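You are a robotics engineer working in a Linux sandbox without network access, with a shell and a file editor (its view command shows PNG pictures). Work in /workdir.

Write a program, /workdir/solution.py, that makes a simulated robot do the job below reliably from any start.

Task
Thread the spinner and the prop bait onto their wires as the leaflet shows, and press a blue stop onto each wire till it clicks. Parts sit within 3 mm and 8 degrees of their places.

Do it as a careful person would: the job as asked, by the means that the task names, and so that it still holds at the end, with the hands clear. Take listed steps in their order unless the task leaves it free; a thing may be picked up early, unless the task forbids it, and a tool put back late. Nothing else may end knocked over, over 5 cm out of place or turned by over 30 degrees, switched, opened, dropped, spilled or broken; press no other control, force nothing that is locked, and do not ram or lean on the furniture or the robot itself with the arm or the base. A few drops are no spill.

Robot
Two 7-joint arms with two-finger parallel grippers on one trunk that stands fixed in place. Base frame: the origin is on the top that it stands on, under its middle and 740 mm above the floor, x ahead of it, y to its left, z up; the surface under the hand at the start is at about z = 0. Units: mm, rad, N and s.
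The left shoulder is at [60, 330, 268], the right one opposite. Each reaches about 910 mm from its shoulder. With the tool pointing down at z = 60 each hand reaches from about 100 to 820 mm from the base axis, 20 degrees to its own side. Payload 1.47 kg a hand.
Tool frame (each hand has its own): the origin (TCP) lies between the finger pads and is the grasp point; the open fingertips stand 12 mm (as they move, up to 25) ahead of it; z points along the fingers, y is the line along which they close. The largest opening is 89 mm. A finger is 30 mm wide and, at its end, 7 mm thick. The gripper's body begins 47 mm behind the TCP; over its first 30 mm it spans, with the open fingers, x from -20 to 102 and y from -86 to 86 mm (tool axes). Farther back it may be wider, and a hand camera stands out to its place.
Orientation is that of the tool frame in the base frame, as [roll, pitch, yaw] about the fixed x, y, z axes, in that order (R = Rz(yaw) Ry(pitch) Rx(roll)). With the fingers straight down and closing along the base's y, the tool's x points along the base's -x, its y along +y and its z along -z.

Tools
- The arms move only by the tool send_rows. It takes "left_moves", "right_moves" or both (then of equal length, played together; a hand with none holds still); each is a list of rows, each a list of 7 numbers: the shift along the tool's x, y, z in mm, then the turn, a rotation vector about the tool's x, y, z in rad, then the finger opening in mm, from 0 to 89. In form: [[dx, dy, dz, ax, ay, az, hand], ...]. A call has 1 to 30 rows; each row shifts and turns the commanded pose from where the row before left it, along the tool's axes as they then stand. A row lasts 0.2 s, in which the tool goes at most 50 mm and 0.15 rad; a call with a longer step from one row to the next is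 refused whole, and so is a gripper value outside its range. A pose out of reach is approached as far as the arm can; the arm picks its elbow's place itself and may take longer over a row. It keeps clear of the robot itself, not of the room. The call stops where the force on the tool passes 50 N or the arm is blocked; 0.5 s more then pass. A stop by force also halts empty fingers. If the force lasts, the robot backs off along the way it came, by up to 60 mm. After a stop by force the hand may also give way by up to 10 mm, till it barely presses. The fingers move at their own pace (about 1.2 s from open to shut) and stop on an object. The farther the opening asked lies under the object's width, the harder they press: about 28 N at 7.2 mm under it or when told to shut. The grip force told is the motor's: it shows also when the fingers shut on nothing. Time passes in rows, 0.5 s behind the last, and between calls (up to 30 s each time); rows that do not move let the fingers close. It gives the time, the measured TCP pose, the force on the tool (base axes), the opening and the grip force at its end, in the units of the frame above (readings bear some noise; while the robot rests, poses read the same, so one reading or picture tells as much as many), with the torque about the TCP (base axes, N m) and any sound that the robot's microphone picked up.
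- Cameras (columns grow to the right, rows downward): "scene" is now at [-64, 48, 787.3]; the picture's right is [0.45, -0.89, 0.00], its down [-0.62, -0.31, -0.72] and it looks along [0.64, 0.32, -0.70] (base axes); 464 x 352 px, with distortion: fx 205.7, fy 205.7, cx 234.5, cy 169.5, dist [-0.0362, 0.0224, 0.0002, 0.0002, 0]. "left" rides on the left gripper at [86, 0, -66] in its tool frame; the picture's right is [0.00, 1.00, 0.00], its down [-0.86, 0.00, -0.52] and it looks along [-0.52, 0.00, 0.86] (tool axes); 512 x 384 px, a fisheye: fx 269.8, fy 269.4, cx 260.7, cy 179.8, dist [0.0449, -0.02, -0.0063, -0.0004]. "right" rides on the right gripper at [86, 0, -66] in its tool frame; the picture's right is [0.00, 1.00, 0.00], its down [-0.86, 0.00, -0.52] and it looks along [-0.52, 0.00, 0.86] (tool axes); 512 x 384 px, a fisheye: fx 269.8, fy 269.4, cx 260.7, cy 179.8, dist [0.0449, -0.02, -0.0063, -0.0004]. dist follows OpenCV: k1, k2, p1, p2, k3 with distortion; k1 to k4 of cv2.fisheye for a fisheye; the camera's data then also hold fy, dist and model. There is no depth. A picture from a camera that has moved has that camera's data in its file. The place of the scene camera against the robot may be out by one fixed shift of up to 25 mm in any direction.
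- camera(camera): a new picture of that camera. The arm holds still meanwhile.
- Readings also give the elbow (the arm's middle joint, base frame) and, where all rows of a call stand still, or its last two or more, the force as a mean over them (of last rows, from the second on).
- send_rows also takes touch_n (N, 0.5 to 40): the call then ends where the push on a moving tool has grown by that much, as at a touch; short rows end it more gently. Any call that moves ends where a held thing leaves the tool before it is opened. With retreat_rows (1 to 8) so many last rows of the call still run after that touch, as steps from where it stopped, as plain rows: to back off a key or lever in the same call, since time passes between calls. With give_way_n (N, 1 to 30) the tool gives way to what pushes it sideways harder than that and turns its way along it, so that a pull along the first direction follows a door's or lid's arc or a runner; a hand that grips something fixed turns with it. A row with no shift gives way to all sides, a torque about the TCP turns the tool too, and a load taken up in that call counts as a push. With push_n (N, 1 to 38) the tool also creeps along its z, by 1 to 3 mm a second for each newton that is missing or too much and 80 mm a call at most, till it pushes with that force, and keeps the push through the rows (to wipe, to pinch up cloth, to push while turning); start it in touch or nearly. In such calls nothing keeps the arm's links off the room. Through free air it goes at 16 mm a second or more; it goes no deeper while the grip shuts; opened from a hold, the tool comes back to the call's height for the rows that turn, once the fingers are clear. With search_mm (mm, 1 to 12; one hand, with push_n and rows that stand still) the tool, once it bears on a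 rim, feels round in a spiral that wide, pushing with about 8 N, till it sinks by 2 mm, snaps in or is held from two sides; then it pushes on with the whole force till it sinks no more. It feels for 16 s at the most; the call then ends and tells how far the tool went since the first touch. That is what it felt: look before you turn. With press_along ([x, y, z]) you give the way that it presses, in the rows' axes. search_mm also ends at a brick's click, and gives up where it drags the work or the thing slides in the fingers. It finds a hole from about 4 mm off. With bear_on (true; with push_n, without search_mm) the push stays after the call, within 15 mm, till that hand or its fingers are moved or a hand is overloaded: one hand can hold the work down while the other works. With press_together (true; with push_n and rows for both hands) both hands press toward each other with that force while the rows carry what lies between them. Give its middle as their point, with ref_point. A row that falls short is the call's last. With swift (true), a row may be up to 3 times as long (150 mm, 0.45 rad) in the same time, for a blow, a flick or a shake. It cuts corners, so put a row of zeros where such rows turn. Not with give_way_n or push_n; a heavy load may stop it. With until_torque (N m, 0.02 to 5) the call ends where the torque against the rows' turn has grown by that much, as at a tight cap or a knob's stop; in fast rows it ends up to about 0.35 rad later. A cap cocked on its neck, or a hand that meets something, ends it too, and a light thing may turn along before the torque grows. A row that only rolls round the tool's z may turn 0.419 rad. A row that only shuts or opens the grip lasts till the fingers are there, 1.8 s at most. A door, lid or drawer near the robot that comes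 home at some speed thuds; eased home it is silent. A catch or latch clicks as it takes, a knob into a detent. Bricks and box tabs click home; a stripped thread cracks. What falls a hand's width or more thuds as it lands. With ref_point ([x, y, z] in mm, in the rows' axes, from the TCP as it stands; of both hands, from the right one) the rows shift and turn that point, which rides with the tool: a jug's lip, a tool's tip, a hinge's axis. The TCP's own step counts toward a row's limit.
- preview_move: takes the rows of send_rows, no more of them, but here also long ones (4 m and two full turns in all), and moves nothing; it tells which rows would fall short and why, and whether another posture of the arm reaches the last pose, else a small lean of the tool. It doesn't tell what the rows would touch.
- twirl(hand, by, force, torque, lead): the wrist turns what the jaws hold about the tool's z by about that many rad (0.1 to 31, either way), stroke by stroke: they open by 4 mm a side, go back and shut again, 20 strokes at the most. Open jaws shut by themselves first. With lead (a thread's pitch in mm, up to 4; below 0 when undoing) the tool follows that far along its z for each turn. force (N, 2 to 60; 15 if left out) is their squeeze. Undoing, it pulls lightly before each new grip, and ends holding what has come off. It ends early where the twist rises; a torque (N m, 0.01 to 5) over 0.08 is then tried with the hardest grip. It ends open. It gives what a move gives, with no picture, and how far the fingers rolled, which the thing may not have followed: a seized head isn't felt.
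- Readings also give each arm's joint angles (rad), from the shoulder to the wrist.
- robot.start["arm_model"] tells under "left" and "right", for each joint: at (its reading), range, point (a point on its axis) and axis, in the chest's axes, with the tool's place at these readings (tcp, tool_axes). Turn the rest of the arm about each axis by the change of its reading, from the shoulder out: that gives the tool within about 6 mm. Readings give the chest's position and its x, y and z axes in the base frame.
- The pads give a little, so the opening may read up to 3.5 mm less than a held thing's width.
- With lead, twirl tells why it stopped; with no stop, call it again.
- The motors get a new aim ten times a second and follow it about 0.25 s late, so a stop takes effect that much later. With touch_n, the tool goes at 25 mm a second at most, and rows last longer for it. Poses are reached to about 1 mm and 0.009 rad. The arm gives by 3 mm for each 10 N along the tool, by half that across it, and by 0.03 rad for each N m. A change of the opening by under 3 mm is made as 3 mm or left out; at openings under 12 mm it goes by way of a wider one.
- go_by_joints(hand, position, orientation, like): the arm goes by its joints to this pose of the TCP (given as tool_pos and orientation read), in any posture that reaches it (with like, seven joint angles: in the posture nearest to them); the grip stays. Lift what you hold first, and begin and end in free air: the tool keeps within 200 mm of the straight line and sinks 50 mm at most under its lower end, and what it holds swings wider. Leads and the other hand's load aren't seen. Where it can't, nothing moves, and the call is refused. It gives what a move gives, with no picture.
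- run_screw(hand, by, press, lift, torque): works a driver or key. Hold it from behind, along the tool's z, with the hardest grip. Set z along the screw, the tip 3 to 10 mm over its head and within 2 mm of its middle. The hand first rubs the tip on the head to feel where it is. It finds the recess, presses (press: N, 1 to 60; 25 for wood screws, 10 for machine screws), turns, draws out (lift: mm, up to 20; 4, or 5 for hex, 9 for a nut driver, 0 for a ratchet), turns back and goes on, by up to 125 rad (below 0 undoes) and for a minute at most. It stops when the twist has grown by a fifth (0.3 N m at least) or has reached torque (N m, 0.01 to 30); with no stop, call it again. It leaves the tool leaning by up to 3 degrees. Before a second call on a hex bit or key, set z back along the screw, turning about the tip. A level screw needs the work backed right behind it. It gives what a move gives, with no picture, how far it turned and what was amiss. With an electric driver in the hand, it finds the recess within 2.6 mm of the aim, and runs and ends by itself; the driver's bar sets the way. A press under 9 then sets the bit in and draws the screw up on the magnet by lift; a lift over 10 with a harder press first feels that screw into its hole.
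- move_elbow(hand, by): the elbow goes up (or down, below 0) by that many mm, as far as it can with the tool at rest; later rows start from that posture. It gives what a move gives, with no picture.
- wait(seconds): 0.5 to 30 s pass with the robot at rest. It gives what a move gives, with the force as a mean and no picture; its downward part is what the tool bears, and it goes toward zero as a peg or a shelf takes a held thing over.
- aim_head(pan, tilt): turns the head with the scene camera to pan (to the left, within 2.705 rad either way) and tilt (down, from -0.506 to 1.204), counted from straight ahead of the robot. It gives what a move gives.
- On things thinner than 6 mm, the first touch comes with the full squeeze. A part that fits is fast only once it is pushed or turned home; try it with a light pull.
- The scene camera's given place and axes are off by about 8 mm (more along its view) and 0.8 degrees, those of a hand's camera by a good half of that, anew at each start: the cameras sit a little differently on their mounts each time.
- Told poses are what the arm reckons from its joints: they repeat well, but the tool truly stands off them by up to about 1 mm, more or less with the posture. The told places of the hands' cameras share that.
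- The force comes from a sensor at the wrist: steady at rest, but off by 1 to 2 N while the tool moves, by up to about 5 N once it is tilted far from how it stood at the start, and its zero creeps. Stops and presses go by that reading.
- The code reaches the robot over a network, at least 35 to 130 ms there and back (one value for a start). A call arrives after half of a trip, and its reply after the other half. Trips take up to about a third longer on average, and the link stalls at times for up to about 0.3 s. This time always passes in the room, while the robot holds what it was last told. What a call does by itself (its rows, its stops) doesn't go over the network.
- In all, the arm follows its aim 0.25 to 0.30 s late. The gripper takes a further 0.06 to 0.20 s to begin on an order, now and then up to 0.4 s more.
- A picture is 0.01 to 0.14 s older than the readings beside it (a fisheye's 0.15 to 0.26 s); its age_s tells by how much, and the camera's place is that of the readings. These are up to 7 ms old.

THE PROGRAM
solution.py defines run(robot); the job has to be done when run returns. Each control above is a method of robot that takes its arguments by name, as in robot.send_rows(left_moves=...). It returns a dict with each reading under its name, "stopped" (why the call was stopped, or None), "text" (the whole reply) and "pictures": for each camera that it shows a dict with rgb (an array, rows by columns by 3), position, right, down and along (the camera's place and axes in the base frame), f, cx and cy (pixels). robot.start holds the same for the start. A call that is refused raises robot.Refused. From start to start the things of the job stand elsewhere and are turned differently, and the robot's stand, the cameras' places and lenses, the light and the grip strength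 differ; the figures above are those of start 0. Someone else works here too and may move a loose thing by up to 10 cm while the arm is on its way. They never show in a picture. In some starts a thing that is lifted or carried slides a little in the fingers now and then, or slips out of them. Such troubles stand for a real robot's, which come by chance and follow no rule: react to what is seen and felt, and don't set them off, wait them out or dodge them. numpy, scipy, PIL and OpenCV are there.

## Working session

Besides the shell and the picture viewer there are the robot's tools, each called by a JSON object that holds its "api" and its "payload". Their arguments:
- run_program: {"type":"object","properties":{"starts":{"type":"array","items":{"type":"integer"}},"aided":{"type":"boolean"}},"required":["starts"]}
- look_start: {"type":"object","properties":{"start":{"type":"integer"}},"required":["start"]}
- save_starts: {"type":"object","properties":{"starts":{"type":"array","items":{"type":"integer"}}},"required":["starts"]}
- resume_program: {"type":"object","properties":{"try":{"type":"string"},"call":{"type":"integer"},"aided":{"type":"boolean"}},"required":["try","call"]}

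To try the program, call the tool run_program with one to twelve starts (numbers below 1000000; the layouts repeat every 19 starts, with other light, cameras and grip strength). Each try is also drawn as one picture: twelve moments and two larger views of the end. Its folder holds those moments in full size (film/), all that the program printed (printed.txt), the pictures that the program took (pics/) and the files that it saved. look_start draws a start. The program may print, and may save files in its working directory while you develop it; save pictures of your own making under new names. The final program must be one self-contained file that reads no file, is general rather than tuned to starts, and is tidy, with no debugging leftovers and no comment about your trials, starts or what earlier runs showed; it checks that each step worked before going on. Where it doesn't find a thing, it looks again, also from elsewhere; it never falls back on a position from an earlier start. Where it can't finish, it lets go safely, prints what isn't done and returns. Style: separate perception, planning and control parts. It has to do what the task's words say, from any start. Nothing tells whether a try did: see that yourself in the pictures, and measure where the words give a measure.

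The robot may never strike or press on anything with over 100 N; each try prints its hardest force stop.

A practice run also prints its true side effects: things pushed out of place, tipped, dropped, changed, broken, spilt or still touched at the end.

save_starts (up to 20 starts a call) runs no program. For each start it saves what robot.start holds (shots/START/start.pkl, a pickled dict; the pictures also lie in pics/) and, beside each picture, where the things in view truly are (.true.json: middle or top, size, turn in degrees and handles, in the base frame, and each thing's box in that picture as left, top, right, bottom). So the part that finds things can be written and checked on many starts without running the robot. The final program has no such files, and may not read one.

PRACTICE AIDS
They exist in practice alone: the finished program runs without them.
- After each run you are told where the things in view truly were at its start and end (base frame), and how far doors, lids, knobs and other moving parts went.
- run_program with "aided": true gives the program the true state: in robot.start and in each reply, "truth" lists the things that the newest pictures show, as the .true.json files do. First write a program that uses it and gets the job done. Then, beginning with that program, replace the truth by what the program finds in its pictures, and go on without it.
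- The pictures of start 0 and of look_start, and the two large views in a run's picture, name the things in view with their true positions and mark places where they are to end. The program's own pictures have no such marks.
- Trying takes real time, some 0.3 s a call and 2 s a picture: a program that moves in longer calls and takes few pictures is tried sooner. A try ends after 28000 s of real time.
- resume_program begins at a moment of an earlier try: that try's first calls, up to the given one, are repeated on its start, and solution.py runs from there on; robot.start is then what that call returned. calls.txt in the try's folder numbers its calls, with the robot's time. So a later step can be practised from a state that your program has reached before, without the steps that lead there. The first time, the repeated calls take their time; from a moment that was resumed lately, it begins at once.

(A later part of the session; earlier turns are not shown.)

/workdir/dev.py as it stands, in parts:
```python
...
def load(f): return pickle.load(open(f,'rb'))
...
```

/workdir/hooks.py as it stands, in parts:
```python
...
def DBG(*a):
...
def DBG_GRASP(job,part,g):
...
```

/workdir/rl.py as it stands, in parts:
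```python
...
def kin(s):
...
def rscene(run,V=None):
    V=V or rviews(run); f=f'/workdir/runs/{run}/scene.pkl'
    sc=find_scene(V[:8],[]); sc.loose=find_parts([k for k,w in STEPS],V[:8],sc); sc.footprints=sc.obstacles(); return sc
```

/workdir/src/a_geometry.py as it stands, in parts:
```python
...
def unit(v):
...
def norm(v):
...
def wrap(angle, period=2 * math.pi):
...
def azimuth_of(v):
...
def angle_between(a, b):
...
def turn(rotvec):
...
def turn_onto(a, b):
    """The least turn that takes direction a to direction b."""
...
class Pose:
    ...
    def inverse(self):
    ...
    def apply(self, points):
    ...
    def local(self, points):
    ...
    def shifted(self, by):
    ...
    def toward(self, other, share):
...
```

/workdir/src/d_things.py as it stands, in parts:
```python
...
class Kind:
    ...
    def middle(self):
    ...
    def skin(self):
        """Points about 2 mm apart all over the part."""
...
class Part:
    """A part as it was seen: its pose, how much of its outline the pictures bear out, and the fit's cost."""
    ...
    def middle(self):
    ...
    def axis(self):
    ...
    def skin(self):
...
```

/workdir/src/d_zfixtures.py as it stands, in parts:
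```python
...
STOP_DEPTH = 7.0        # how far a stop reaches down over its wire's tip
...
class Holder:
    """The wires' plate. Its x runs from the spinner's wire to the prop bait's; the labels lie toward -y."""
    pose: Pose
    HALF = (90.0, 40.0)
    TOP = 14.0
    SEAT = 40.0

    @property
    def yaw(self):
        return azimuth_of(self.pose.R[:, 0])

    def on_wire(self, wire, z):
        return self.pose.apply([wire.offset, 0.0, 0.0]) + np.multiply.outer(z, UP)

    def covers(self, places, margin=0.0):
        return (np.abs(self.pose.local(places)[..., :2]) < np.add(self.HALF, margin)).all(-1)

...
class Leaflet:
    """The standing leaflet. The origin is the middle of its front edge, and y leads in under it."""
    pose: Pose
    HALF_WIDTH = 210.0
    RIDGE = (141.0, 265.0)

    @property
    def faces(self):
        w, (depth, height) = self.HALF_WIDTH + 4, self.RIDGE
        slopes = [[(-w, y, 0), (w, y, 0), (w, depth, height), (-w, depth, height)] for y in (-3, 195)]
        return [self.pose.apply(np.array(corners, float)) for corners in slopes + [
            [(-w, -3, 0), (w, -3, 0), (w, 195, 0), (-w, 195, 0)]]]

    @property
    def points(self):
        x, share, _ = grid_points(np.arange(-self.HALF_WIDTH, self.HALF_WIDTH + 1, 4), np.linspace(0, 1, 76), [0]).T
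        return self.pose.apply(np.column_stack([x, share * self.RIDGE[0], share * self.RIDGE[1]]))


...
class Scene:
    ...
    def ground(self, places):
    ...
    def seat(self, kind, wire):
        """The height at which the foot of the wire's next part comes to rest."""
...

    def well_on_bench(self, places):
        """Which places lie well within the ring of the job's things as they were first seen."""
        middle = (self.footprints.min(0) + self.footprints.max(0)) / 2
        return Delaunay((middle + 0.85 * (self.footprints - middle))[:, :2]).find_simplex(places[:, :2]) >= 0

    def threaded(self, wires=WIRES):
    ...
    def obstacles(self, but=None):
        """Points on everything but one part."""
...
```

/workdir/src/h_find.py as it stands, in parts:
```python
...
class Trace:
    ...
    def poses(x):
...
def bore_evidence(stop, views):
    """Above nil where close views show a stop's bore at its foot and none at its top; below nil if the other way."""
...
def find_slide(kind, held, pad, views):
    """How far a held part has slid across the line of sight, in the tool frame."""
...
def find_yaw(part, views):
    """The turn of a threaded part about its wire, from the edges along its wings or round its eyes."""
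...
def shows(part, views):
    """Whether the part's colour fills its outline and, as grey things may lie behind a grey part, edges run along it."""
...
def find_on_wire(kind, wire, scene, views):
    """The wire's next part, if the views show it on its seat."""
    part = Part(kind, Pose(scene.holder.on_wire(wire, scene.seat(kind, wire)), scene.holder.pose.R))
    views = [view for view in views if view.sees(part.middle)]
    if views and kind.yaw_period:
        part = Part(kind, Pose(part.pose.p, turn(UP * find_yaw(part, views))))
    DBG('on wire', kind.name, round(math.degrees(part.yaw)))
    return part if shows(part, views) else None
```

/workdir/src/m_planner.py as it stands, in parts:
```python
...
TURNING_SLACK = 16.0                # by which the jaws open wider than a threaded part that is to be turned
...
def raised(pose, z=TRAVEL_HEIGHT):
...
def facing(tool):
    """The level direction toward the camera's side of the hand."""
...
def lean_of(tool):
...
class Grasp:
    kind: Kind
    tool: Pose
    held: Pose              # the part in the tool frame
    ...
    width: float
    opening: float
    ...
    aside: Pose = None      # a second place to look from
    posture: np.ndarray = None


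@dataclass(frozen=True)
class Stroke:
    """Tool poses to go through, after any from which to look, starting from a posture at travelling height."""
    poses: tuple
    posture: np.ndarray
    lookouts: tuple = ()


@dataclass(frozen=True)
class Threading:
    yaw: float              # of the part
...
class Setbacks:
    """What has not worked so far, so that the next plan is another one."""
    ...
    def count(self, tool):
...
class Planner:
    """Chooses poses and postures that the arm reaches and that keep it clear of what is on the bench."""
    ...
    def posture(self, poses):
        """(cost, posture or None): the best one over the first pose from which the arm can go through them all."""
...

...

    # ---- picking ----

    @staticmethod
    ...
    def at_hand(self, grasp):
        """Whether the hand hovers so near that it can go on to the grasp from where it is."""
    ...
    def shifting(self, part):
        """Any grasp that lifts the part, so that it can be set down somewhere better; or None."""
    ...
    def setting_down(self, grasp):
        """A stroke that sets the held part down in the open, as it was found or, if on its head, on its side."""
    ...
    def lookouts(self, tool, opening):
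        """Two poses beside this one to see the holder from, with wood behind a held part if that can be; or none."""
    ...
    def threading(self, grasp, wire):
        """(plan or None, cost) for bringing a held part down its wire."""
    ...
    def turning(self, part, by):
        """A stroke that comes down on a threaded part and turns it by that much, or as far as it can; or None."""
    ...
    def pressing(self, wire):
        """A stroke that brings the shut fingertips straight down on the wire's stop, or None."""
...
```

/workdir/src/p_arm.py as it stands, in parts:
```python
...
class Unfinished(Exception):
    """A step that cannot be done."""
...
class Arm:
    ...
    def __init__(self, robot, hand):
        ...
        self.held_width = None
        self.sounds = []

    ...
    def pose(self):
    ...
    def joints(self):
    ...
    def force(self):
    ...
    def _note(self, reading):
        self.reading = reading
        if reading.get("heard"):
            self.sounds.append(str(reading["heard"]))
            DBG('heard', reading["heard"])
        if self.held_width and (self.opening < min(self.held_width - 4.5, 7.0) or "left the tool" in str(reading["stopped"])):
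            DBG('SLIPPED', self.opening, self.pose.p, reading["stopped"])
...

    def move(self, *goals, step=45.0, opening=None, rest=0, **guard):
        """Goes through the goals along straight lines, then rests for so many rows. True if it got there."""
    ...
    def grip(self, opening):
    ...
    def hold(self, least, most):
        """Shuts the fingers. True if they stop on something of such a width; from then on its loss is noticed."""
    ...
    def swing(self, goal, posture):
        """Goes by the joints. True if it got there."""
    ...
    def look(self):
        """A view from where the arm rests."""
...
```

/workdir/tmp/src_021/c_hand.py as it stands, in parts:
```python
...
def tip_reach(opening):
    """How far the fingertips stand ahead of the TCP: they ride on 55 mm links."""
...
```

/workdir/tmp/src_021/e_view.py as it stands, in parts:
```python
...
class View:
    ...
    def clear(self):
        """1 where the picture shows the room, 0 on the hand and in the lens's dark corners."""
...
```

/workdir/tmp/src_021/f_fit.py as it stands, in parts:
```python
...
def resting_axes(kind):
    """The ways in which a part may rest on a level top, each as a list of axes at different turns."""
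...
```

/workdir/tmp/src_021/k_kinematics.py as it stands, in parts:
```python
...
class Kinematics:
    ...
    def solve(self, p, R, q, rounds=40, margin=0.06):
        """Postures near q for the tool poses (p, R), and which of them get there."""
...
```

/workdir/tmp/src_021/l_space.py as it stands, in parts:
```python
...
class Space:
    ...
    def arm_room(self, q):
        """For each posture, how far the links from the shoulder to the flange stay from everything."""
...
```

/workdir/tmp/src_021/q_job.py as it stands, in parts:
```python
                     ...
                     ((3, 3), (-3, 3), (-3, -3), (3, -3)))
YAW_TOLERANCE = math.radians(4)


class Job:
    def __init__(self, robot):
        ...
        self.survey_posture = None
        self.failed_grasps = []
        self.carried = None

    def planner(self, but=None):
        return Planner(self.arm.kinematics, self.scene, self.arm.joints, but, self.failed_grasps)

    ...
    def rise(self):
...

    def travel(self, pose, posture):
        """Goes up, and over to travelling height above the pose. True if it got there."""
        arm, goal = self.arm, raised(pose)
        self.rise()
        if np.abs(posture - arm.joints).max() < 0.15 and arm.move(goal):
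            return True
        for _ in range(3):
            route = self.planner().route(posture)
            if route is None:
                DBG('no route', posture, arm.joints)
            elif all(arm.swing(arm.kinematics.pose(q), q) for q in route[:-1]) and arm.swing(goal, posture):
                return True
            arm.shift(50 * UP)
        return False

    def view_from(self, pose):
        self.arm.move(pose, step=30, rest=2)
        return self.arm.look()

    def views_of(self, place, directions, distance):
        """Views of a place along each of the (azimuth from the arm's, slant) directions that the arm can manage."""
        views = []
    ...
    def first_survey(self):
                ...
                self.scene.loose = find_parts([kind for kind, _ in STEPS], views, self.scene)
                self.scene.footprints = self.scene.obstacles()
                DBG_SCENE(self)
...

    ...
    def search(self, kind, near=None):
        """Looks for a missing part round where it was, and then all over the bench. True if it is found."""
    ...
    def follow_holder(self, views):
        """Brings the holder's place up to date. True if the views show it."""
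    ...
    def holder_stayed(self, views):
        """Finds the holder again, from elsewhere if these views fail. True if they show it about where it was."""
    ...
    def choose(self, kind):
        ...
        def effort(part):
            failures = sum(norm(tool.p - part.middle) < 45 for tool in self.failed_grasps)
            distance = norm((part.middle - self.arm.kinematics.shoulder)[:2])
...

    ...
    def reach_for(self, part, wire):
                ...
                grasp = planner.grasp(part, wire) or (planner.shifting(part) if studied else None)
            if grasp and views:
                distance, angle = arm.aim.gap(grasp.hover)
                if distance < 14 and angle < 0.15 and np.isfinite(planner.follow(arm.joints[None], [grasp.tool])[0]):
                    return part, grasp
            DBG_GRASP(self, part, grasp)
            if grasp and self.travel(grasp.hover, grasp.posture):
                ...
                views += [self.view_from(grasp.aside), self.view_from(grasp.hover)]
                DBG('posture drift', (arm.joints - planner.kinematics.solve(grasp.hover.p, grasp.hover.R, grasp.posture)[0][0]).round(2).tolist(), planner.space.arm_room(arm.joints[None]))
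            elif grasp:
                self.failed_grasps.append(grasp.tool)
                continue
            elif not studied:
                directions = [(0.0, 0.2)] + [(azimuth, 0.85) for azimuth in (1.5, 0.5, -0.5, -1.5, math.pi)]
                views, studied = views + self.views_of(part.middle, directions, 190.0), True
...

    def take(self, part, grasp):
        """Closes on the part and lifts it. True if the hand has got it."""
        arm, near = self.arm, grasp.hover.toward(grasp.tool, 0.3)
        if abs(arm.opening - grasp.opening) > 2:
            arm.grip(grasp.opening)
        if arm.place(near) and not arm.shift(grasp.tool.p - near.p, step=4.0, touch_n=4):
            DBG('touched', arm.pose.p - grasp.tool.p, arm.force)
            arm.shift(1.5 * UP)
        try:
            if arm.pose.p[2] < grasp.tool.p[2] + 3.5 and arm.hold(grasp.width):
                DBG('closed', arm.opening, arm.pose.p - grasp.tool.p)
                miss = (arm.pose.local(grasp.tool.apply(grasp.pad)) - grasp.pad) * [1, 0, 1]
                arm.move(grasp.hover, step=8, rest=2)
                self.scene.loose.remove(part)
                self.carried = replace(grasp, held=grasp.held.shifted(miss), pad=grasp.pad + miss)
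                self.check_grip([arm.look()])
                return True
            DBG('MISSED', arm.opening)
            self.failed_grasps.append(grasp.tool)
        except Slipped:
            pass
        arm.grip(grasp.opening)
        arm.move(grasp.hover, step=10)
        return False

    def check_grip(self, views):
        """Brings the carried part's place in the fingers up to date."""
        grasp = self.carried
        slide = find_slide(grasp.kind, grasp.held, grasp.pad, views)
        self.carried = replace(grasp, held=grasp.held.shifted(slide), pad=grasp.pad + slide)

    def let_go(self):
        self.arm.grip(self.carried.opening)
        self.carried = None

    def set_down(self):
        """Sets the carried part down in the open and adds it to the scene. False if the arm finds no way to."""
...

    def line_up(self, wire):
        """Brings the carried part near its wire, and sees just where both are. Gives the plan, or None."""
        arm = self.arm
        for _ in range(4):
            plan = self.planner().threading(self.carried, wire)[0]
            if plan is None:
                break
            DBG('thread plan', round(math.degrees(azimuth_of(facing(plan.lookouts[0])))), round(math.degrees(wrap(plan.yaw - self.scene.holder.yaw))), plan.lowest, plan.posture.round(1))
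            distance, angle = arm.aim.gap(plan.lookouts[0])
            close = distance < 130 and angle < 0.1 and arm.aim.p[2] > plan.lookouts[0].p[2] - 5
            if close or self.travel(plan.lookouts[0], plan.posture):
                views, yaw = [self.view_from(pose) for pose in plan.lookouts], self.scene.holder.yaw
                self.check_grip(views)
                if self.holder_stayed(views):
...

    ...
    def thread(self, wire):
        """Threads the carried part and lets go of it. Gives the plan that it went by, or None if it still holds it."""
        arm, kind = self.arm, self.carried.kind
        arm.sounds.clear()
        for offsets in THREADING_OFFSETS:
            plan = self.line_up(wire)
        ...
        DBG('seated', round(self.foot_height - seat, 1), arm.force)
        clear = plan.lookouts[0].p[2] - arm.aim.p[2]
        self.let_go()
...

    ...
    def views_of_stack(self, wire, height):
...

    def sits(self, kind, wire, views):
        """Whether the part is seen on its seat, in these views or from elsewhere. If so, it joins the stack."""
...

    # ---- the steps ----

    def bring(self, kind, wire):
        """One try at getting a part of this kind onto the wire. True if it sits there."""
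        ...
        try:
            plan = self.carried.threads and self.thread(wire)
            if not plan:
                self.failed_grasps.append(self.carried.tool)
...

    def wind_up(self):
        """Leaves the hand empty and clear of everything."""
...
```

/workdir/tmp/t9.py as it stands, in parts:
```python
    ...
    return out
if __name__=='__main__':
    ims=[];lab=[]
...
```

```bash
cd /workdir && python - <<'EOF'
import re
p='src/q_job.py'; s=open(p).read()
def rep(a,b,cnt=1):
    global s
    assert s.count(a)>=1,(a,)
    if cnt==1: assert s.count(a)==1,(a,s.count(a))
    s=s.replace(a,b)
def between(a,b,new):
    global s
    i=s.index(a); j=s.index(b,i)
    s=s[:i]+new+s[j:]
rep('YAW_TOLERANCE = math.radians(4)\n','YAW_TOLERANCES = np.radians((5, 6.5, 6.5, 6.5, 6.5))\nCARRYING_STRIDE = 70.0      # short hops keep the hand slow, so that a part that slips is not flung\n')
rep('self.failed_grasps = []','self.setbacks = Setbacks()')
rep('self.arm.joints, but, self.failed_grasps)','self.arm.joints, self.setbacks, but)')
between('    def travel(self','    def view_from','''    def travel(self, pose, posture):
        """Goes up, and over to travelling height above the pose. True if it got there."""
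        arm, goal = self.arm, raised(pose)
        self.rise()
        if np.abs(posture - arm.joints).max() < 0.15 and arm.move(goal, step=20):
            return True
        for _ in range(3):
            route = self.planner().route(posture, CARRYING_STRIDE if self.carried else math.inf)
            if route is None:
                DBG('no route', posture, arm.joints)
                break
            refused = next((q for q in route[:-1] if not arm.swing(arm.kinematics.pose(q), q)), None)
            if refused is None:
                if arm.swing(goal, posture):
                    return True
                break
            self.setbacks.postures.append(refused)
        self.setbacks.postures.append(posture)
        return False

''')
rep('self.scene.footprints = self.scene.obstacles()','self.scene.mark_out()')
rep('''    # ---- picking ----
''','''    def approach_holder(self, stroke):
        """Goes by the stroke's lookouts. Gives the holder's small shift since it was planned, or None to plan anew."""
        arm, first, before = self.arm, stroke.lookouts[0], self.scene.holder
        distance, angle = arm.aim.gap(first)
        close = distance < 130 and angle < 0.1 and arm.aim.p[2] > first.p[2] - 5
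        if not close and not self.travel(first, stroke.posture):
            return None
        views = [self.view_from(pose) for pose in stroke.lookouts]
        if self.carried:
            self.check_grip(views)
        return self.scene.holder.pose @ before.pose.inverse() if self.holder_stayed(views) else None

    # ---- picking ----
''')
rep('for tool in self.failed_grasps)','for tool in self.setbacks.grasps)')
between('            if grasp and views:\n','            DBG_GRASP','''            if grasp and views and planner.at_hand(grasp):
                return part, grasp
''')
between("                DBG('posture drift'",'            elif not studied','''                DBG('posture drift', (arm.joints - planner.kinematics.solve(grasp.hover.p, grasp.hover.R, grasp.posture)[0][0]).round(2).tolist(), planner.space.arm_room(arm.joints[None]))
                if arm.pose.gap(grasp.hover)[0] > 4:
                    self.setbacks.grasps.append(grasp.tool)
            elif grasp:
                continue
''')
between('    def take(self','    def check_grip','''    def take(self, part, grasp):
        """Closes on the part and lifts it. True if the hand has got it."""
        arm, near = self.arm, grasp.hover.toward(grasp.tool, 0.3)
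        arm.move(grasp.hover, step=10, opening=grasp.opening)
        if arm.place(near) and not arm.shift(grasp.tool.p - near.p, step=4.0, touch_n=4):
            DBG('touched', arm.pose.p - grasp.tool.p, arm.force)
            arm.shift(1.5 * UP)
        try:
            if arm.pose.p[2] < grasp.tool.p[2] + 3.5 and arm.hold(*grasp.likely_openings):
                DBG('closed', arm.opening, arm.pose.p - grasp.tool.p)
                miss = (arm.pose.local(grasp.tool.apply(grasp.pad)) - grasp.pad) * [1, 0, 1]
                arm.move(arm.aim.shifted((grasp.hover.p[2] - arm.aim.p[2]) * UP) if grasp.threads else grasp.hover, step=8, rest=2)
                self.scene.loose.remove(part)
                self.carried = grasp.slid(miss)
                self.check_grip([arm.look()])
                return True
            DBG('MISSED', arm.opening)
            self.setbacks.grasps.append(grasp.tool)
        except Slipped:
            pass
        arm.grip(grasp.opening)
        arm.move(grasp.hover, step=10)
        return False

''')
rep("arm.move(arm.aim.shifted((grasp.hover.p[2] - arm.aim.p[2]) * UP) if grasp.threads else grasp.hover, step=8, rest=2)","arm.move(grasp.hover, step=8, rest=2)")
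between('    def check_grip','    def let_go','''    def check_grip(self, views):
        """Brings the carried part's place in the fingers up to date, and sees that a stop is the right way round."""
        grasp = self.carried
        self.carried = grasp = grasp.slid(find_slide(grasp.kind, grasp.held, grasp.pad, views))
        if grasp.kind is STOP and grasp.threads:
            evidence = np.mean([bore_evidence(Part(STOP, view.tool @ grasp.held), [view]) for view in views])
            DBG('bore in hand', round(evidence, 2))
            if evidence < -0.1:
                self.carried = replace(grasp, held=Part(STOP, grasp.held).flipped, threads=False)

''')
between('    def line_up','    @property\n    def foot_height','''    def line_up(self, wire):
        """Brings the carried part near its wire, and sees just where both are. Gives the plan, or None."""
        for _ in range(4):
            plan = self.carried.threads and self.planner().threading(self.carried, wire)[0]
            if not plan:
                break
            DBG('thread plan', round(math.degrees(azimuth_of(facing(plan.stroke.lookouts[0])))), round(math.degrees(wrap(plan.yaw - self.scene.holder.yaw))), plan.lowest, plan.stroke.posture.round(1))
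            shift = self.approach_holder(plan.stroke)
            if shift and self.carried.threads:
                return replace(plan, yaw=plan.yaw + azimuth_of(shift.R[:, 0]))
        return None

''')
rep("clear = plan.lookouts[0].p[2] - arm.aim.p[2]","clear = plan.stroke.poses[0].p[2] - arm.aim.p[2]")
between('    def sits(self','    # ---- the steps ----','''    def sits(self, kind, wire, lookouts):
        """Whether the part is seen on its seat, from these poses or from elsewhere. If so, it joins the stack."""
        views = [self.view_from(pose) for pose in lookouts]
        for _ in range(2):
            views = views or self.views_of_stack(wire, self.scene.seat(kind, wire))
            self.follow_holder(views)
            part = find_on_wire(kind, wire, self.scene, views)
            if part:
                self.scene.stack(wire, part)
                return True
            views = []
        return False

    def twist(self, kind, over, *arc):
        """Comes down on a threaded part, takes it along the arc as far as it follows freely, and goes back."""
        arm, above = self.arm, arc[0].shifted(min(16.0, over.p[2] - arc[0].p[2]) * UP)
        DBG('turning', round(math.degrees(azimuth_of(facing(over)))), round(math.degrees(azimuth_of(facing(arc[-1])))), round(math.degrees(lean_of(over))))
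        if (arm.place(over, step=20) and arm.shift(above.p - over.p, step=5.0, touch_n=4)
                and arm.place(above) and arm.shift(arc[0].p - above.p, step=3.0, touch_n=3)):
            arm.grip(0)
            DBG('  holds', arm.opening, arm.force)
            bias = arm.aim.p - arc[0].p
            arm.move(*[pose.shifted(bias + 0.8 * UP) for pose in arc], step=2.0, touch_n=4)
            DBG('  turned', arm.pose.gap(arc[-1]), arm.force)
            arm.grip(kind.grip_width + TURNING_SLACK)
        arm.move(raised(arm.aim, over.p[2]), step=12)
        reached = min(range(len(arc)), key=lambda i: arm.aim.gap(arc[i])[1])
        arm.move(*[raised(pose, over.p[2]) for pose in arc[reached::-1]])

    def straighten(self, wire):
        """Turns the top part about its wire until it points as the leaflet shows."""
        arm, stack = self.arm, self.scene.stacks[wire]
        for tolerance in YAW_TOLERANCES:
            top = stack[-1]
            askew = wrap(top.yaw, top.kind.yaw_period)
            DBG('askew', round(math.degrees(askew), 1))
            stroke = abs(askew) > tolerance and self.planner(top).turning(self.scene.threaded([wire])[-1], -askew)
            if not stroke:
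                return
            arm.grip(top.kind.grip_width + TURNING_SLACK)
            shift = self.approach_holder(stroke)
            if shift:
                self.twist(top.kind, *[shift @ pose for pose in stroke.poses])
                stack.pop()
                if not self.sits(top.kind, wire, stroke.lookouts):
                    stack.append(top)

    def press_stop(self, wire):
        """Presses the stop with the shut fingertips, harder step by step. True if it clicks."""
        arm, stroke = self.arm, self.planner().pressing(wire)
        arm.grip(0)
        shift = stroke and self.approach_holder(stroke)
        if not shift:
            return False
        over = shift @ stroke.poses[0]
        top = self.scene.holder.on_wire(wire, wire.tip - STOP_DEPTH + STOP.height + tip_reach(0))
        arm.move(over, step=20)
        arm.place(Pose(top + 9 * UP, over.R))
        arm.clicked, free = False, arm.force[2]
        arm.shift(-14 * UP, step=1.0, touch_n=5)
        DBG('press touch', arm.pose.p - top, arm.force)
        for _ in range(12):
            if arm.clicked or arm.force[2] - free > 33 or arm.pose.p[2] < top[2] - 4:
                break
            arm.shift(-1.5 * UP, rest=2)
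            DBG('press', arm.pose.p - top, arm.force)
        arm.move(over, step=6)
        return arm.clicked

''')
rep("        arm.sounds.clear()\n        for offsets","        arm.clicked = False\n        for offsets")
between('        try:\n            plan = self.carried.threads and self.thread(wire)','    def wind_up','''        try:
            plan = self.thread(wire)
            if not plan:
                self.setbacks.grasps.append(self.carried.tool)
                if not self.set_down():
                    raise Unfinished("the part could neither be threaded nor set down")
                return False
        except Slipped:
            place = self.arm.pose.p
            self.let_go()
            self.rise()
            if norm((place - self.scene.holder.on_wire(wire, 0))[:2]) < 35 and self.sits(kind, wire, ()):
                return True
            self.search(kind, place)
            return False
        if not self.sits(kind, wire, plan.stroke.lookouts):
            if self.search(kind, self.scene.holder.on_wire(wire, 0)):
                return False
            # The wire was felt in its bore, and it lies nowhere else.
            self.scene.stack(wire, self.scene.seated(kind, wire, plan.yaw))
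        return True

    def do_step(self, kind, wire):
        self.setbacks.postures.clear()
        if not any(self.bring(kind, wire) for _ in range(12)):
            raise Unfinished("the part could not be brought onto its wire")
        if kind.yaw_period:
            self.straighten(wire)
        if kind is STOP and not (self.arm.clicked or any(self.press_stop(wire) for _ in range(4))):
            raise Unfinished("the stop did not click")

''')
open(p,'w').write(s)

p='src/p_arm.py'; s=open(p).read()
rep("self.sounds = []","self.clicked = False")
rep('''        if reading.get("heard"):
            self.sounds.append(str(reading["heard"]))
            DBG('heard', reading["heard"])
''','''        self.clicked |= any(word in str(reading.get("heard")) for word in ("click", "snap"))
        DBG('heard', reading["heard"]) if reading.get("heard") else 0
''')
open(p,'w').write(s)

p='src/m_planner.py'; s=open(p).read()
rep('''    posture: np.ndarray = None


@dataclass(frozen=True)
class Stroke''','''    posture: np.ndarray = None

    @property
    def likely_openings(self):
        """Between which openings the shut fingers have got the part as planned."""
        return (self.width - 4, self.width + 3) if self.threads else (4.0, self.width + 3)

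    def slid(self, by):
        return replace(self, held=self.held.shifted(by), pad=self.pad + by)


@dataclass(frozen=True)
class Stroke''')
open(p,'w').write(s)

p='src/d_zfixtures.py'; s=open(p).read()
rep('''    def well_on_bench(self, places):
        """Which places lie well within the ring of the job's things as they were first seen."""
''','''    def seated(self, kind, wire, yaw):
        return Part(kind, Pose(self.holder.on_wire(wire, self.seat(kind, wire)), turn(UP * yaw)))

    def stack(self, wire, part):
        self.stacks[wire].append(replace(part, pose=self.holder.pose.inverse() @ part.pose))

    def mark_out(self):
        """Notes where the job's things stand, for there the bench is sure to be."""
        self.footprints = np.vstack([thing.points for thing in self.boards + [self.holder]]
                                    + [part.skin for part in self.loose])

    def well_on_bench(self, places):
''')
open(p,'w').write(s)

p='src/h_find.py'; s=open(p).read()
rep("part = Part(kind, Pose(scene.holder.on_wire(wire, scene.seat(kind, wire)), scene.holder.pose.R))","part = scene.seated(kind, wire, scene.holder.yaw)")
rep("part = Part(kind, Pose(part.pose.p, turn(UP * find_yaw(part, views))))","part = scene.seated(kind, wire, find_yaw(part, views))")
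open(p,'w').write(s)
EOF
sed -i 's/sc.footprints=sc.obstacles()/sc.mark_out()/' rl.py; cat tmp/pl1.py; grep -n "sounds" src/*.py; python -c "exec(open('dev.py').read())"; grep -h "heard" runs/021_start*/dbg.txt | sed 's/^\[[0-9]*\] //' | sort | uniq -c
```

```text
exec(open('/workdir/rl.py').read()); np.set_printoptions(precision=1)
for run in sys.argv[1:]:
    s=int(run.split('start')[1]); sc=rscene(run); K=kin(s); q=np.array(load(f'shots/{s%19}/start.pkl')['left_joint angles']); STATE['echo']=1
    q=K.solve(raised(K.pose(q)).p,K.pose(q).R,q)[0][0]
    print('start',s,round(math.degrees(sc.holder.yaw)))
    for kind,wire in STEPS:
        p=[p for p in sc.loose if p.kind is kind][0]; t0=time.time(); P=Planner(K,sc,q,p); g=P.grasp(p,wire); print('%14s'%kind.name,end=' '); DBG_GRASP(None,p,g); sc.loose.remove(p); yaw=0
        if g:
            r=P.route(g.posture); t1=time.time(); q=g.posture; P=Planner(K,sc,q); th,c=P.threading(g,wire); r2=P.route(th.posture); yaw=th.yaw-sc.holder.yaw; print('        az',round(math.degrees(azimuth_of(facing(th.lookouts[0])))),'yaw',round(math.degrees(wrap(yaw))),'above seat',round(th.lowest-sc.seat(kind,wire)),round(c,1),th.posture,round(t1-t0,1),round(time.time()-t1,1),'hops',r is not None and len(r),r2 is not None and len(r2)); q=th.posture
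        sc.stacks[wire].append(Part(kind,Pose(np.array([wire.offset,0,sc.seat(kind,wire)]),turn(UP*yaw))))
        if kind.yaw_period:
            a=wrap(yaw,kind.yaw_period); a=a if abs(a)>0.1 else 0.2; t0=time.time(); st=Planner(K,sc,q,sc.stacks[wire][-1]).turning(sc.threaded([wire])[-1],-a)
            print('        turn',round(math.degrees(-a)),st and (round(math.degrees(azimuth_of(facing(st.poses[0])))),round(math.degrees(azimuth_of(facing(st.poses[-1])))),round(math.degrees(math.asin(st.poses[0].R[2,0])))),round(time.time()-t0,1))
    STATE['echo']=0
      8 heard snap
      7 heard thud
      1 heard thud, thud, thud
```

```bash
cd /workdir && python - <<'EOF'
p='src/q_job.py'; s=open(p).read()
def rep(a,b):
    global s
    assert s.count(a)==1,(a,s.count(a))
    s=s.replace(a,b)
rep("def approach_holder(self, stroke):","def approach_holder(self, stroke, opening=None):")
rep("""            return None
        views = [self.view_from(pose) for pose in stroke.lookouts]
""","""            return None
        if opening is not None:
            arm.grip(opening)
        views = [self.view_from(pose) for pose in stroke.lookouts]
""")
rep("""            arm.grip(top.kind.grip_width + TURNING_SLACK)
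            shift = self.approach_holder(stroke)
""","""            shift = self.approach_holder(stroke, top.kind.grip_width + TURNING_SLACK)
""")
rep("""        arm.grip(0)
        shift = stroke and self.approach_holder(stroke)
""","""        shift = stroke and self.approach_holder(stroke, 0)
""")
open(p,'w').write(s)
EOF
cat > tmp/pl1.py <<'EOF'
exec(open('/workdir/rl.py').read()); np.set_printoptions(precision=1)
deg=lambda a:round(math.degrees(a))
for run in sys.argv[1:]:
    s=int(run.split('start')[1]); sc=rscene(run); K=kin(s); q=np.array(load(f'shots/{s%19}/start.pkl')['left_joint angles']); STATE['echo']=1
    q=K.solve(raised(K.pose(q)).p,K.pose(q).R,q)[0][0]; SB=Setbacks()
    print('start',s,deg(sc.holder.yaw))
    for kind,wire in STEPS:
        p=[p for p in sc.loose if p.kind is kind][0]; t0=time.time(); P=Planner(K,sc,q,SB,p); g=P.grasp(p,wire); print('%14s'%kind.name,end=' '); DBG_GRASP(None,p,g); sc.loose.remove(p); yaw=0
        if g:
            r=P.route(g.posture,math.inf); t1=time.time(); q=g.posture; P=Planner(K,sc,q,SB); th,c=P.threading(g,wire); r2=P.route(th.stroke.posture,70); yaw=th.yaw-sc.holder.yaw; print('        az',deg(azimuth_of(facing(th.stroke.lookouts[0]))),'yaw',deg(wrap(yaw)),'above seat',round(th.lowest-sc.seat(kind,wire)),round(c,1),th.stroke.posture,round(t1-t0,1),round(time.time()-t1,1),'hops',r is not None and len(r),r2 is not None and len(r2)); q=th.stroke.posture
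        sc.stacks[wire].append(Part(kind,Pose(np.array([wire.offset,0,sc.seat(kind,wire)]),turn(UP*yaw))))
        if kind.yaw_period:
            a=wrap(yaw,kind.yaw_period); a=a if abs(a)>0.1 else 0.2; t0=time.time(); st=Planner(K,sc,q,SB,sc.stacks[wire][-1]).turning(sc.threaded([wire])[-1],-a)
            print('        turn',deg(-a),st and (deg(azimuth_of(facing(st.poses[0]))),deg(azimuth_of(facing(st.poses[-1]))),deg(lean_of(st.poses[0]))),round(time.time()-t0,1))
        if kind is STOP:
            st=Planner(K,sc,q,SB).pressing(wire); print('        press',st and (deg(azimuth_of(facing(st.poses[0]))),st.posture))
    STATE['echo']=0
EOF
(python tmp/pl1.py 021_start0 > tmp/o1.txt 2>&1 & python tmp/pl1.py 021_start7 > tmp/o2.txt 2>&1; wait); cat tmp/o1.txt tmp/o2.txt
```

```text
start 0 -134
     propeller grasp [455.9 230.2  26. ] az 44 lean 46 Lt 46 pad [-11.3   0.   21.1] z 7  op 24.5 [ 0.3 -0.4  0.3  2.5 -0.8  1.   1.8]
        az 46 yaw -180 above seat 24 2.1 [ 0.2 -0.2  0.3  2.3 -0.9  1.   1.8] 1.5 0.3 hops 2 1
        turn -11 (46, 35, 58) 0.4
         skirt grasp [578.8 341.2  21. ] az 1 lean 46 Lt 46 pad [-7.5  0.  17.4] z 36  op 28.4 [-0.  -0.3  0.   2.6 -0.   0.   0. ]
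        az -27 yaw 105 above seat 0 1.3 [-0.  -0.3 -0.1  2.4  1.   0.4 -1.4] 2.0 0.4 hops 3 2
    white bead grasp [484.4 129.5  19. ] az -25 lean 46 Lt 46 pad [-11.3   0.   21.2] z 7  op 28.2 [ 0.4 -0.4  0.   2.7 -0.   0.   0. ]
        az 21 yaw -180 above seat 12 1.6 [ 0.3 -0.4 -0.1  2.6 -1.1  0.5  1.4] 1.7 0.6 hops 2 3
 bullet weight grasp [759.1 444.   25.5] az -36 lean 46 Lt 46 pad [-7.7  0.  17.7] z 12  op 28 [-0.2  0.5 -0.1  1.5  1.   0.9 -1.5]
        az -19 yaw 150 above seat 0 2.2 [-1.  -0.4  0.9  2.4  1.4  0.6 -1.4] 1.1 0.6 hops 5 4
  striped body grasp [466.8 357.1  24. ] az -11 lean 46 Lt 46 pad [-7.5  0.  17.4] z 32  op 38.2 [-1.1 -1.   0.8  2.7  1.5  1.  -1.3]
        az -10 yaw 135 above seat 0 1.4 [-1.1 -0.7  1.   2.5  1.5  0.6 -1.2] 1.9 0.5 hops 1 2
      red bead grasp [498.7 500.4   7. ] az 21 lean 46 Lt 46 pad [-11.3   0.   21.2] z 7  op 28.2 [-0.4 -0.4  0.   2.7 -0.   0.   0. ]
        az -22 yaw 90 above seat 0 1.7 [ 0.  -0.3 -0.   2.5  1.   0.3 -1.3] 1.1 0.6 hops 3 3
      red bead grasp [488.3 302.2   7. ] az 41 lean 22 Lt 22 pad [-11.9   0.   21.8] z 7  op 28.2 [ 0.1 -0.3  0.1  2.3 -0.3  0.9  1.1]
        az -2 yaw 90 above seat 8 0.8 [ 0.  -0.1  0.   2.1  0.   0.7 -0. ] 1.7 0.3 hops 4 2
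 spinner blade grasp [730.5 572.8  10. ] az 43 lean 17 Lt 58 pad [-10.2   0.   20.1] z 6  op 24.5 [-0.3  0.8 -0.1  0.9 -0.   1.2  0.4]
        az -29 yaw -75 above seat 0 4.0 [-0.1 -0.3 -0.   2.5  1.2  0.5 -1.6] 2.7 0.6 hops 2 5
        turn 75 (-29, 46, 30) 0.7
          head no grasp [839.7 439.4  12.5] [ 0.  0. -1.]
        turn -11 (-134, -145, 0) 0.3
    white bead grasp [570.3 539.8   7. ] az 22 lean 46 Lt 46 pad [-11.3   0.   21.2] z 7  op 28.2 [-1.6 -0.3  1.2  2.4  1.2  0.2 -0.9]
        az -21 yaw 90 above seat 0 1.7 [-1.  -0.5  0.9  2.4  1.4  0.7 -1.5] 1.1 0.6 hops 3 4
     propeller grasp [497.6 182.9  27.6] az -133 lean 22 Lt 34 pad [-10.    0.   19.9] z 7  op 24.5 [-0.2  0.1  0.4  1.8  0.3  1.5 -2.2]
        az 46 yaw 0 above seat 0 1.9 [ 0.2 -0.1  0.1  2.2 -0.7  0.9  1.5] 1.7 0.2 hops 2 6
        turn -11 (-134, -145, 0) 0.3
          stop grasp [312.  326.7   7. ] az -46 lean 46 Lt 46 pad [-11.3   0.   21.1] z 7  op 26.1 [-0.8 -0.4 -0.1  2.6 -2.3 -1.2  1. ]
        az -29 yaw 150 above seat 0 1.5 [-0.2  0.1 -0.2  2.  -2.1 -0.8  1.5] 2.5 0.6 hops 3 4
        press (0, array([-0.1,  0.7,  0. ,  1. , -0. ,  1.5, -0.1]))
          stop grasp [577.9 404.2   7. ] az 8 lean 46 Lt 46 pad [-11.3   0.   21.1] z 7  op 26.1 [-0.1 -0.2  0.   2.6 -0.   0.   0. ]
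        az -35 yaw 90 above seat 0 1.2 [-0.2 -0.2 -0.   2.3  1.   0.6 -1.6] 2.2 0.6 hops 3 3
        press (-7, array([ 0. ,  0.4,  0. ,  1.4, -0. ,  1.3, -0.1]))
start 7 -143
     propeller grasp [382.2 264.7  17.3] az 37 lean 46 Lt 46 pad [-11.3   0.   21.1] z 7  op 24.5 [ 1.  -0.8 -0.2  2.7 -1.   1.3  1.8]
        az 37 yaw -180 above seat 24 2.1 [ 0.8 -0.3 -0.4  2.4 -1.1  1.   1.8] 1.4 0.2 hops 3 2
        turn -11 (37, 25, 58) 0.4
         skirt no grasp [887.8 527.6  13.3] [0.8 0.6 0. ]
    white bead grasp [594.1 438.    7. ] az 11 lean 46 Lt 46 pad [-11.3   0.   21.2] z 7  op 28.2 [ 1.  -0.4 -1.2  2.4 -1.2  0.2  0.9]
        az 18 yaw 150 above seat 12 1.5 [ 0.4 -0.4 -0.2  2.6 -1.1  0.5  1.4] 1.1 0.7 hops 2 3
 bullet weight grasp [672.8 518.8  25.5] az 47 lean 46 Lt 46 pad [-7.7  0.  17.7] z 12  op 28 [-0.3  0.2  0.1  1.9 -1.   0.5  1.4]
        az 24 yaw 120 above seat 59 2.1 [ 0.1  0.   0.1  2.1 -1.   0.6  1.5] 1.6 0.6 hops 2 4
  striped body grasp [505.1 309.5  24. ] az 12 lean 46 Lt 46 pad [-7.5  0.  17.4] z 32  op 38.2 [ 0.2 -0.5 -0.2  2.7 -1.   0.3  1.1]
        az 19 yaw 150 above seat 0 0.9 [ 0.2 -0.4 -0.   2.6 -1.   0.4  1.3] 1.5 0.4 hops 1 1
      red bead grasp [430.  458.5   7. ] az 4 lean 46 Lt 46 pad [-11.3   0.   21.2] z 7  op 28.2 [-0.9 -0.4  0.1  2.5 -2.1 -0.6  1.7]
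        az 26 yaw 165 above seat 32 2.1 [ 0.2  0.   0.1  2.1 -1.   0.6  1.5] 1.8 0.5 hops 1 2
      red bead grasp [567.2 358.7   7. ] az 3 lean 46 Lt 46 pad [-11.3   0.   21.2] z 7  op 28.2 [-0.1 -0.3  0.   2.6 -0.   0.   0. ]
        az -35 yaw 105 above seat 0 1.3 [-0.1 -0.2 -0.   2.4  1.   0.6 -1.5] 1.6 0.6 hops 3 3
 spinner blade grasp [619.1 647.1   7.4] az -29 lean 14 Lt 34 pad [-9.5  0.  19.4] z 6  op 24.5 [-0.5  0.4 -0.1  1.4  0.2  1.  -1.1]
        az 37 yaw 0 above seat 4 1.7 [ 0.3  0.2 -0.   1.8 -0.6  0.8  1.3] 1.6 0.2 hops 2 6
        turn -11 (37, 25, 15) 0.3
          head grasp [748.4 439.7  24.5] az 9 lean 46 Lt 46 pad [-9.1  0.  19. ] z 10  op 39.2 [-0.2  0.3  0.   1.9 -0.   0.1  0. ]
        az 35 yaw -180 above seat 0 1.6 [ 0.2 -0.3  0.2  2.5 -0.9  0.8  1.6] 1.4 0.2 hops 2 5
        turn -11 (37, 25, 0) 0.3
    white bead grasp [748.  651.6   7. ] az 25 lean 46 Lt 46 pad [-11.3   0.   21.2] z 7  op 28.2 [-0.5  0.5  0.   1.6 -0.1  0.2  0. ]
        az -28 yaw 90 above seat 0 1.4 [ 0.  -0.2 -0.1  2.4  1.   0.4 -1.4] 1.7 0.6 hops 3 6
     propeller grasp [419.5 216.3  26. ] az 36 lean 46 Lt 46 pad [-11.3   0.   21.1] z 7  op 24.5 [ 0.6 -0.5  0.1  2.6 -0.9  1.1  1.8]
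        az 37 yaw -180 above seat 0 1.0 [ 0.5 -0.3 -0.1  2.4 -1.   0.9  1.7] 1.1 0.2 hops 5 2
        turn -11 (37, 25, 0) 0.3
          stop grasp [449.9 364.    7. ] az -10 lean 46 Lt 46 pad [-11.3   0.   21.1] z 7  op 26.1 [-0.6 -0.4  0.1  2.5 -2.1 -0.6  1.7]
        az 27 yaw -180 above seat 0 1.4 [ 0.2  0.   0.1  2.1 -1.   0.6  1.5] 1.6 0.5 hops 2 2
        press (113, array([ 0. ,  0.3,  0. ,  1.5, -0. ,  1.3,  2. ]))
          stop grasp [792.1 492.3  19. ] az 13 lean 46 Lt 46 pad [-11.3   0.   21.1] z 7  op 26.1 [-0.3  0.5  0.1  1.7 -0.1  0.2  0.1]
        az 19 yaw 150 above seat 0 1.5 [ 0.3 -0.4 -0.1  2.6 -1.1  0.5  1.4] 1.5 0.6 hops 3 5
        press (-8, array([ 0.2,  0.4, -0.2,  1.5,  0.1,  1.3, -0.1]))
```

```bash
cd /workdir && cat > tmp/mc.py <<'EOF'
exec(open('/workdir/rl.py').read()); np.set_printoptions(precision=1)
deg=lambda a:round(math.degrees(a))
def scene_at(base,k):
    sc=replace(base,loose=list(base.loose),stacks={w:[] for w in WIRES})
    for kind,wire in STEPS[:k]:
        c=[p for p in sc.loose if p.kind is kind]
        if c: sc.loose.remove(c[0])
        sc.stack(wire,sc.seated(kind,wire,sc.holder.yaw))
    c=[p for p in sc.loose if p.kind is STEPS[k][0]]
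    if c: sc.loose.remove(c[0])
    return sc
def rest(kind,way,yaw,xy,sc):
    R=turn(UP*yaw)@resting_axes(kind)[way][0]; p=Part(kind,Pose(np.array([*xy,0.0])-R@kind.middle*[1,1,0],R))
    return Part(kind,p.pose.shifted((sc.ground(p.middle)-p.skin[:,2].min())*UP))
def solve_part(K,sc,q,part,wire,depth=0):
    """chain of grasps; returns text, ok"""
    SB=Setbacks(); out=[]
    for i in range(3):
        sc2=replace(sc,loose=sc.loose+[part]); P=Planner(K,sc2,q,SB,part); g=P.grasp(part,wire)
        if g:
            r=P.route(g.posture,math.inf); P=Planner(K,sc,g.posture,SB); th,c=P.threading(g,wire); r2=P.route(th.stroke.posture,70)
            out.append(f'grasp lean {deg(lean_of(g.tool))} Lt {deg(angle_between(g.held.R[:,2],-UP))}'+(' NOROUTE1' if r is None else '')+(' NOROUTE2' if r2 is None else '')); return ' | '.join(out),r is not None and r2 is not None
        g=P.shifting(part)
        if not g: return ' | '.join(out+['NO SHIFT']),False
        r=P.route(g.posture,math.inf); P=Planner(K,sc,g.posture,SB); st=P.setting_down(g)
        if not st: return ' | '.join(out+['NO SETDOWN']),False
        r2=P.route(st.posture,70); q=st.posture
        out.append(f'shift lean {deg(lean_of(g.tool))}'+(' NOROUTE1' if r is None else '')+(' NOROUTE2' if r2 is None else ''))
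        part=Part(part.kind,st.poses[1]@g.held)
        if abs(part.axis[2])<0.75 and not part.kind.winged:
            a=unit(part.axis*[1,1,0]); R=turn_onto(part.axis,a)@part.pose.R; p=Part(part.kind,Pose(part.middle-R@part.kind.middle,R)); part=Part(p.kind,p.pose.shifted((sc.ground(p.middle)-p.skin[:,2].min())*UP))
    return ' | '.join(out+['LOOP']),False
if __name__=='__main__':
    seed=int(sys.argv[1]); rng=np.random.default_rng(seed); T=time.time(); S={}
    for run in sys.argv[3:]:
        s=int(run.split('start')[1]); K=kin(s); q=np.array(load(f'shots/{s%19}/start.pkl')['left_joint angles']); q=K.solve(raised(K.pose(q)).p,K.pose(q).R,q)[0][0]; S[run]=(rscene(run),K,q)
    while time.time()-T<float(sys.argv[2]):
        run=rng.choice(list(S)); base,K,q=S[run]; k=rng.integers(13); kind,wire=STEPS[k]; sc=scene_at(base,k)
        ways=list(resting_axes(kind)); way=rng.choice(ways,p=None) if kind.winged else rng.choice(ways,p=[.15,.85] if len(ways)==2 else [.1,.8,.1])
        if kind.winged and way=='lying' and kind is PROPELLER and rng.random()<.5: way='standing'
        c=[p for p in base.loose if p.kind is kind]; o=c[0].middle[:2] if c and rng.random()<.6 else sc.holder.pose.p[:2]
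        xy=o+rng.normal(0,55,2); yaw=rng.uniform(0,6.28); part=rest(kind,way,yaw,xy,sc)
        if cKDTree(sc.obstacles()).query(part.skin+[0,0,1.5])[0].min()<1.2: continue
        g=sc.ground(part.skin)
        if (g!=g[0]).mean()>0.2: continue
        t0=time.time(); txt,ok=solve_part(K,sc,q,part,wire); ob=sc.obstacles(); ob=ob[ob[:,2]>part.skin[:,2].min()+2]
        print('ok  ' if ok else 'FAIL',run,k,kind.name,way,np.round(xy,1).tolist(),round(yaw,2),'r',round(norm((part.middle-K.shoulder)[:2])),'near',round(cKDTree(ob).query(part.skin)[0].min(),1),'g',g[0],txt,round(time.time()-t0),flush=True)
EOF
(OMP_NUM_THREADS=1 python tmp/mc.py 1 480 021_start0 021_start7 021_start1 > tmp/o1.txt 2>&1 & OMP_NUM_THREADS=1 python tmp/mc.py 2 480 021_start4 021_start6 021_start12 > tmp/o2.txt 2>&1; wait); cat tmp/o1.txt tmp/o2.txt | cut -c1-4 | sort | uniq -c; cat tmp/o1.txt tmp/o2.txt | grep -v '^ok' | cut -c1-170
```

```text
     49 FAIL
    180 ok  
FAIL 021_start0 12 stop inverted [633.3, 273.8] 1.01 r 576 near 7.9 g 14.0 NO SHIFT 6
FAIL 021_start7 8 head inverted [637.6, 258.3] 1.54 r 582 near 4.7 g 14.0 NO SHIFT 38
FAIL 021_start1 7 spinner blade inverted [705.5, 342.6] 0.46 r 645 near 13.1 g 0.0 NO SHIFT 0
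FAIL 021_start7 1 skirt inverted [996.3, 539.1] 2.26 r 959 near 36.0 g 0.0 NO SHIFT 0
FAIL 021_start7 7 spinner blade inverted [554.5, 682.2] 1.31 r 607 near 116.0 g 0.0 shift lean 60 | shift lean 60 | shift lean 0 | LOOP 3
FAIL 021_start7 7 spinner blade lying [754.7, 224.3] 1.81 r 703 near 4.7 g 0.0 NO SHIFT 2
FAIL 021_start0 8 head lying [939.4, 406.2] 3.81 r 883 near 71.5 g 0.0 NO SHIFT 1
FAIL 021_start1 3 bullet weight lying [847.8, 313.7] 3.62 r 788 near 19.2 g 0.0 NO SHIFT 1
FAIL 021_start7 6 red bead lying [633.3, 254.2] 5.18 r 578 near 5.6 g 14.0 NO SHIFT 5
FAIL 021_start7 7 spinner blade lying [592.5, 604.1] 2.48 r 599 near 26.4 g 0.0 shift lean 0 | shift lean 0 | shift lean 0 | LOOP 2
FAIL 021_start0 7 spinner blade inverted [620.0, 311.6] 3.94 r 560 near 16.0 g 14.0 NO SHIFT 1
FAIL 021_start7 10 propeller lying [595.0, 282.3] 2.87 r 537 near 7.0 g 14.0 shift lean 60 | shift lean 0 | shift lean 12 | LOOP 4
FAIL 021_start0 3 bullet weight lying [740.9, 365.6] 1.42 r 682 near 11.5 g 0.0 NO SHIFT 7
FAIL 021_start1 3 bullet weight lying [869.5, 252.5] 0.02 r 813 near 71.0 g 0.0 NO SHIFT 1
FAIL 021_start0 9 white bead lying [669.9, 274.1] 4.58 r 612 near 35.8 g 14.0 NO SHIFT 7
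FAIL 021_start1 11 stop lying [675.1, 78.8] 6.0 r 664 near 63.5 g 0.0 NO SHIFT 3
FAIL 021_start0 10 propeller lying [542.9, 163.1] 5.58 r 511 near 5.7 g 12.0 shift lean 0 | shift lean 0 | shift lean 12 | LOOP 2
FAIL 021_start7 10 propeller standing [651.2, 258.5] 5.28 r 595 near 23.6 g 14.0 NO SHIFT 9
FAIL 021_start7 7 spinner blade lying [605.1, 625.6] 2.97 r 620 near 36.8 g 0.0 shift lean 0 | shift lean 0 | shift lean 0 | LOOP 2
FAIL 021_start7 0 propeller standing [686.7, 141.2] 5.33 r 654 near 15.4 g 0.0 NO SHIFT 3
FAIL 021_start0 9 white bead lying [681.0, 247.7] 1.98 r 626 near 14.9 g 0.0 NO SHIFT 4
FAIL 021_start12 2 white bead lying [658.2, 333.2] 2.55 r 598 near 2.5 g 14.0 NO SHIFT 4
FAIL 021_start6 6 red bead lying [583.7, 336.2] 3.85 r 524 near 3.1 g 14.0 NO SHIFT 5
FAIL 021_start4 10 propeller standing [699.3, 356.7] 1.36 r 640 near 4.6 g 0.0 NO SHIFT 5
FAIL 021_start4 0 propeller standing [696.0, 405.2] 1.31 r 640 near 5.3 g 14.0 NO SHIFT 3
FAIL 021_start12 7 spinner blade inverted [489.7, 407.6] 4.2 r 436 near 80.2 g 0.0 shift lean 60 | shift lean 60 | shift lean 0 | LOOP 2
FAIL 021_start12 12 stop lying [609.8, 268.4] 3.86 r 553 near 14.2 g 14.0 NO SHIFT 7
FAIL 021_start12 12 stop lying [616.1, 312.6] 5.05 r 556 near 20.9 g 14.0 NO SHIFT 10
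FAIL 021_start4 11 stop lying [616.7, 295.4] 3.8 r 558 near 8.6 g 14.0 NO SHIFT 6
FAIL 021_start6 7 spinner blade lying [517.9, 554.8] 4.21 r 510 near 62.3 g 0.0 shift lean 0 | shift lean 0 | shift lean 0 | LOOP 2
FAIL 021_start4 12 stop lying [717.2, 376.6] 0.07 r 659 near 9.0 g 0.0 NO SHIFT 5
FAIL 021_start12 12 stop inverted [658.2, 294.7] 2.74 r 599 near 1.6 g 0.0 NO SHIFT 4
FAIL 021_start6 11 stop lying [686.6, 353.1] 2.78 r 627 near 2.6 g 0.0 NO SHIFT 5
FAIL 021_start12 11 stop lying [645.9, 275.4] 2.85 r 588 near 7.3 g 0.0 NO SHIFT 6
FAIL 021_start4 0 propeller lying [613.7, 374.4] 1.03 r 555 near 17.3 g 14.0 shift lean 36 | shift lean 0 | shift lean 0 | LOOP 3
FAIL 021_start12 5 red bead standing [603.1, 275.5] 1.21 r 546 near 4.7 g 14.0 NO SHIFT 7
FAIL 021_start6 0 propeller lying [575.0, 268.0] 2.33 r 519 near 6.8 g 0.0 shift lean 0 | shift lean 12 | shift lean 12 | LOOP 2
FAIL 021_start12 7 spinner blade lying [665.4, 297.7] 3.24 r 606 near 4.5 g 0.0 shift lean 0 | shift lean 0 | shift lean 0 | LOOP 3
FAIL 021_start4 2 white bead lying [756.7, 300.8] 5.18 r 697 near 10.7 g 0.0 NO SHIFT 3
FAIL 021_start12 7 spinner blade inverted [544.7, 409.2] 4.94 r 491 near 63.8 g 0.0 shift lean 60 | shift lean 60 | shift lean 0 | LOOP 3
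FAIL 021_start6 7 spinner blade lying [542.8, 448.0] 5.67 r 497 near 50.7 g 0.0 shift lean 0 | shift lean 0 | shift lean 0 | LOOP 2
FAIL 021_start4 8 head lying [998.1, 553.7] 1.52 r 964 near 18.5 g 0.0 NO SHIFT 0
FAIL 021_start4 11 stop lying [625.0, 296.3] 1.61 r 566 near 9.7 g 14.0 NO SHIFT 6
FAIL 021_start4 3 bullet weight lying [689.2, 379.1] 0.59 r 631 near 7.9 g 14.0 NO SHIFT 8
FAIL 021_start6 7 spinner blade inverted [499.9, 491.3] 5.9 r 468 near 32.7 g 0.0 shift lean 60 | shift lean 60 | shift lean 0 | LOOP 2
FAIL 021_start12 7 spinner blade lying [495.1, 371.2] 0.57 r 437 near 54.8 g 0.0 shift lean 0 | shift lean 0 | shift lean 0 | LOOP 2
FAIL 021_start6 11 stop inverted [585.3, 340.0] 0.01 r 525 near 6.5 g 14.0 NO SHIFT 7
FAIL 021_start4 11 stop lying [697.4, 387.4] 2.29 r 640 near 15.8 g 14.0 NO SHIFT 6
FAIL 021_start12 12 stop lying [593.7, 232.3] 2.6 r 542 near 3.5 g 0.0 NO SHIFT 5
```

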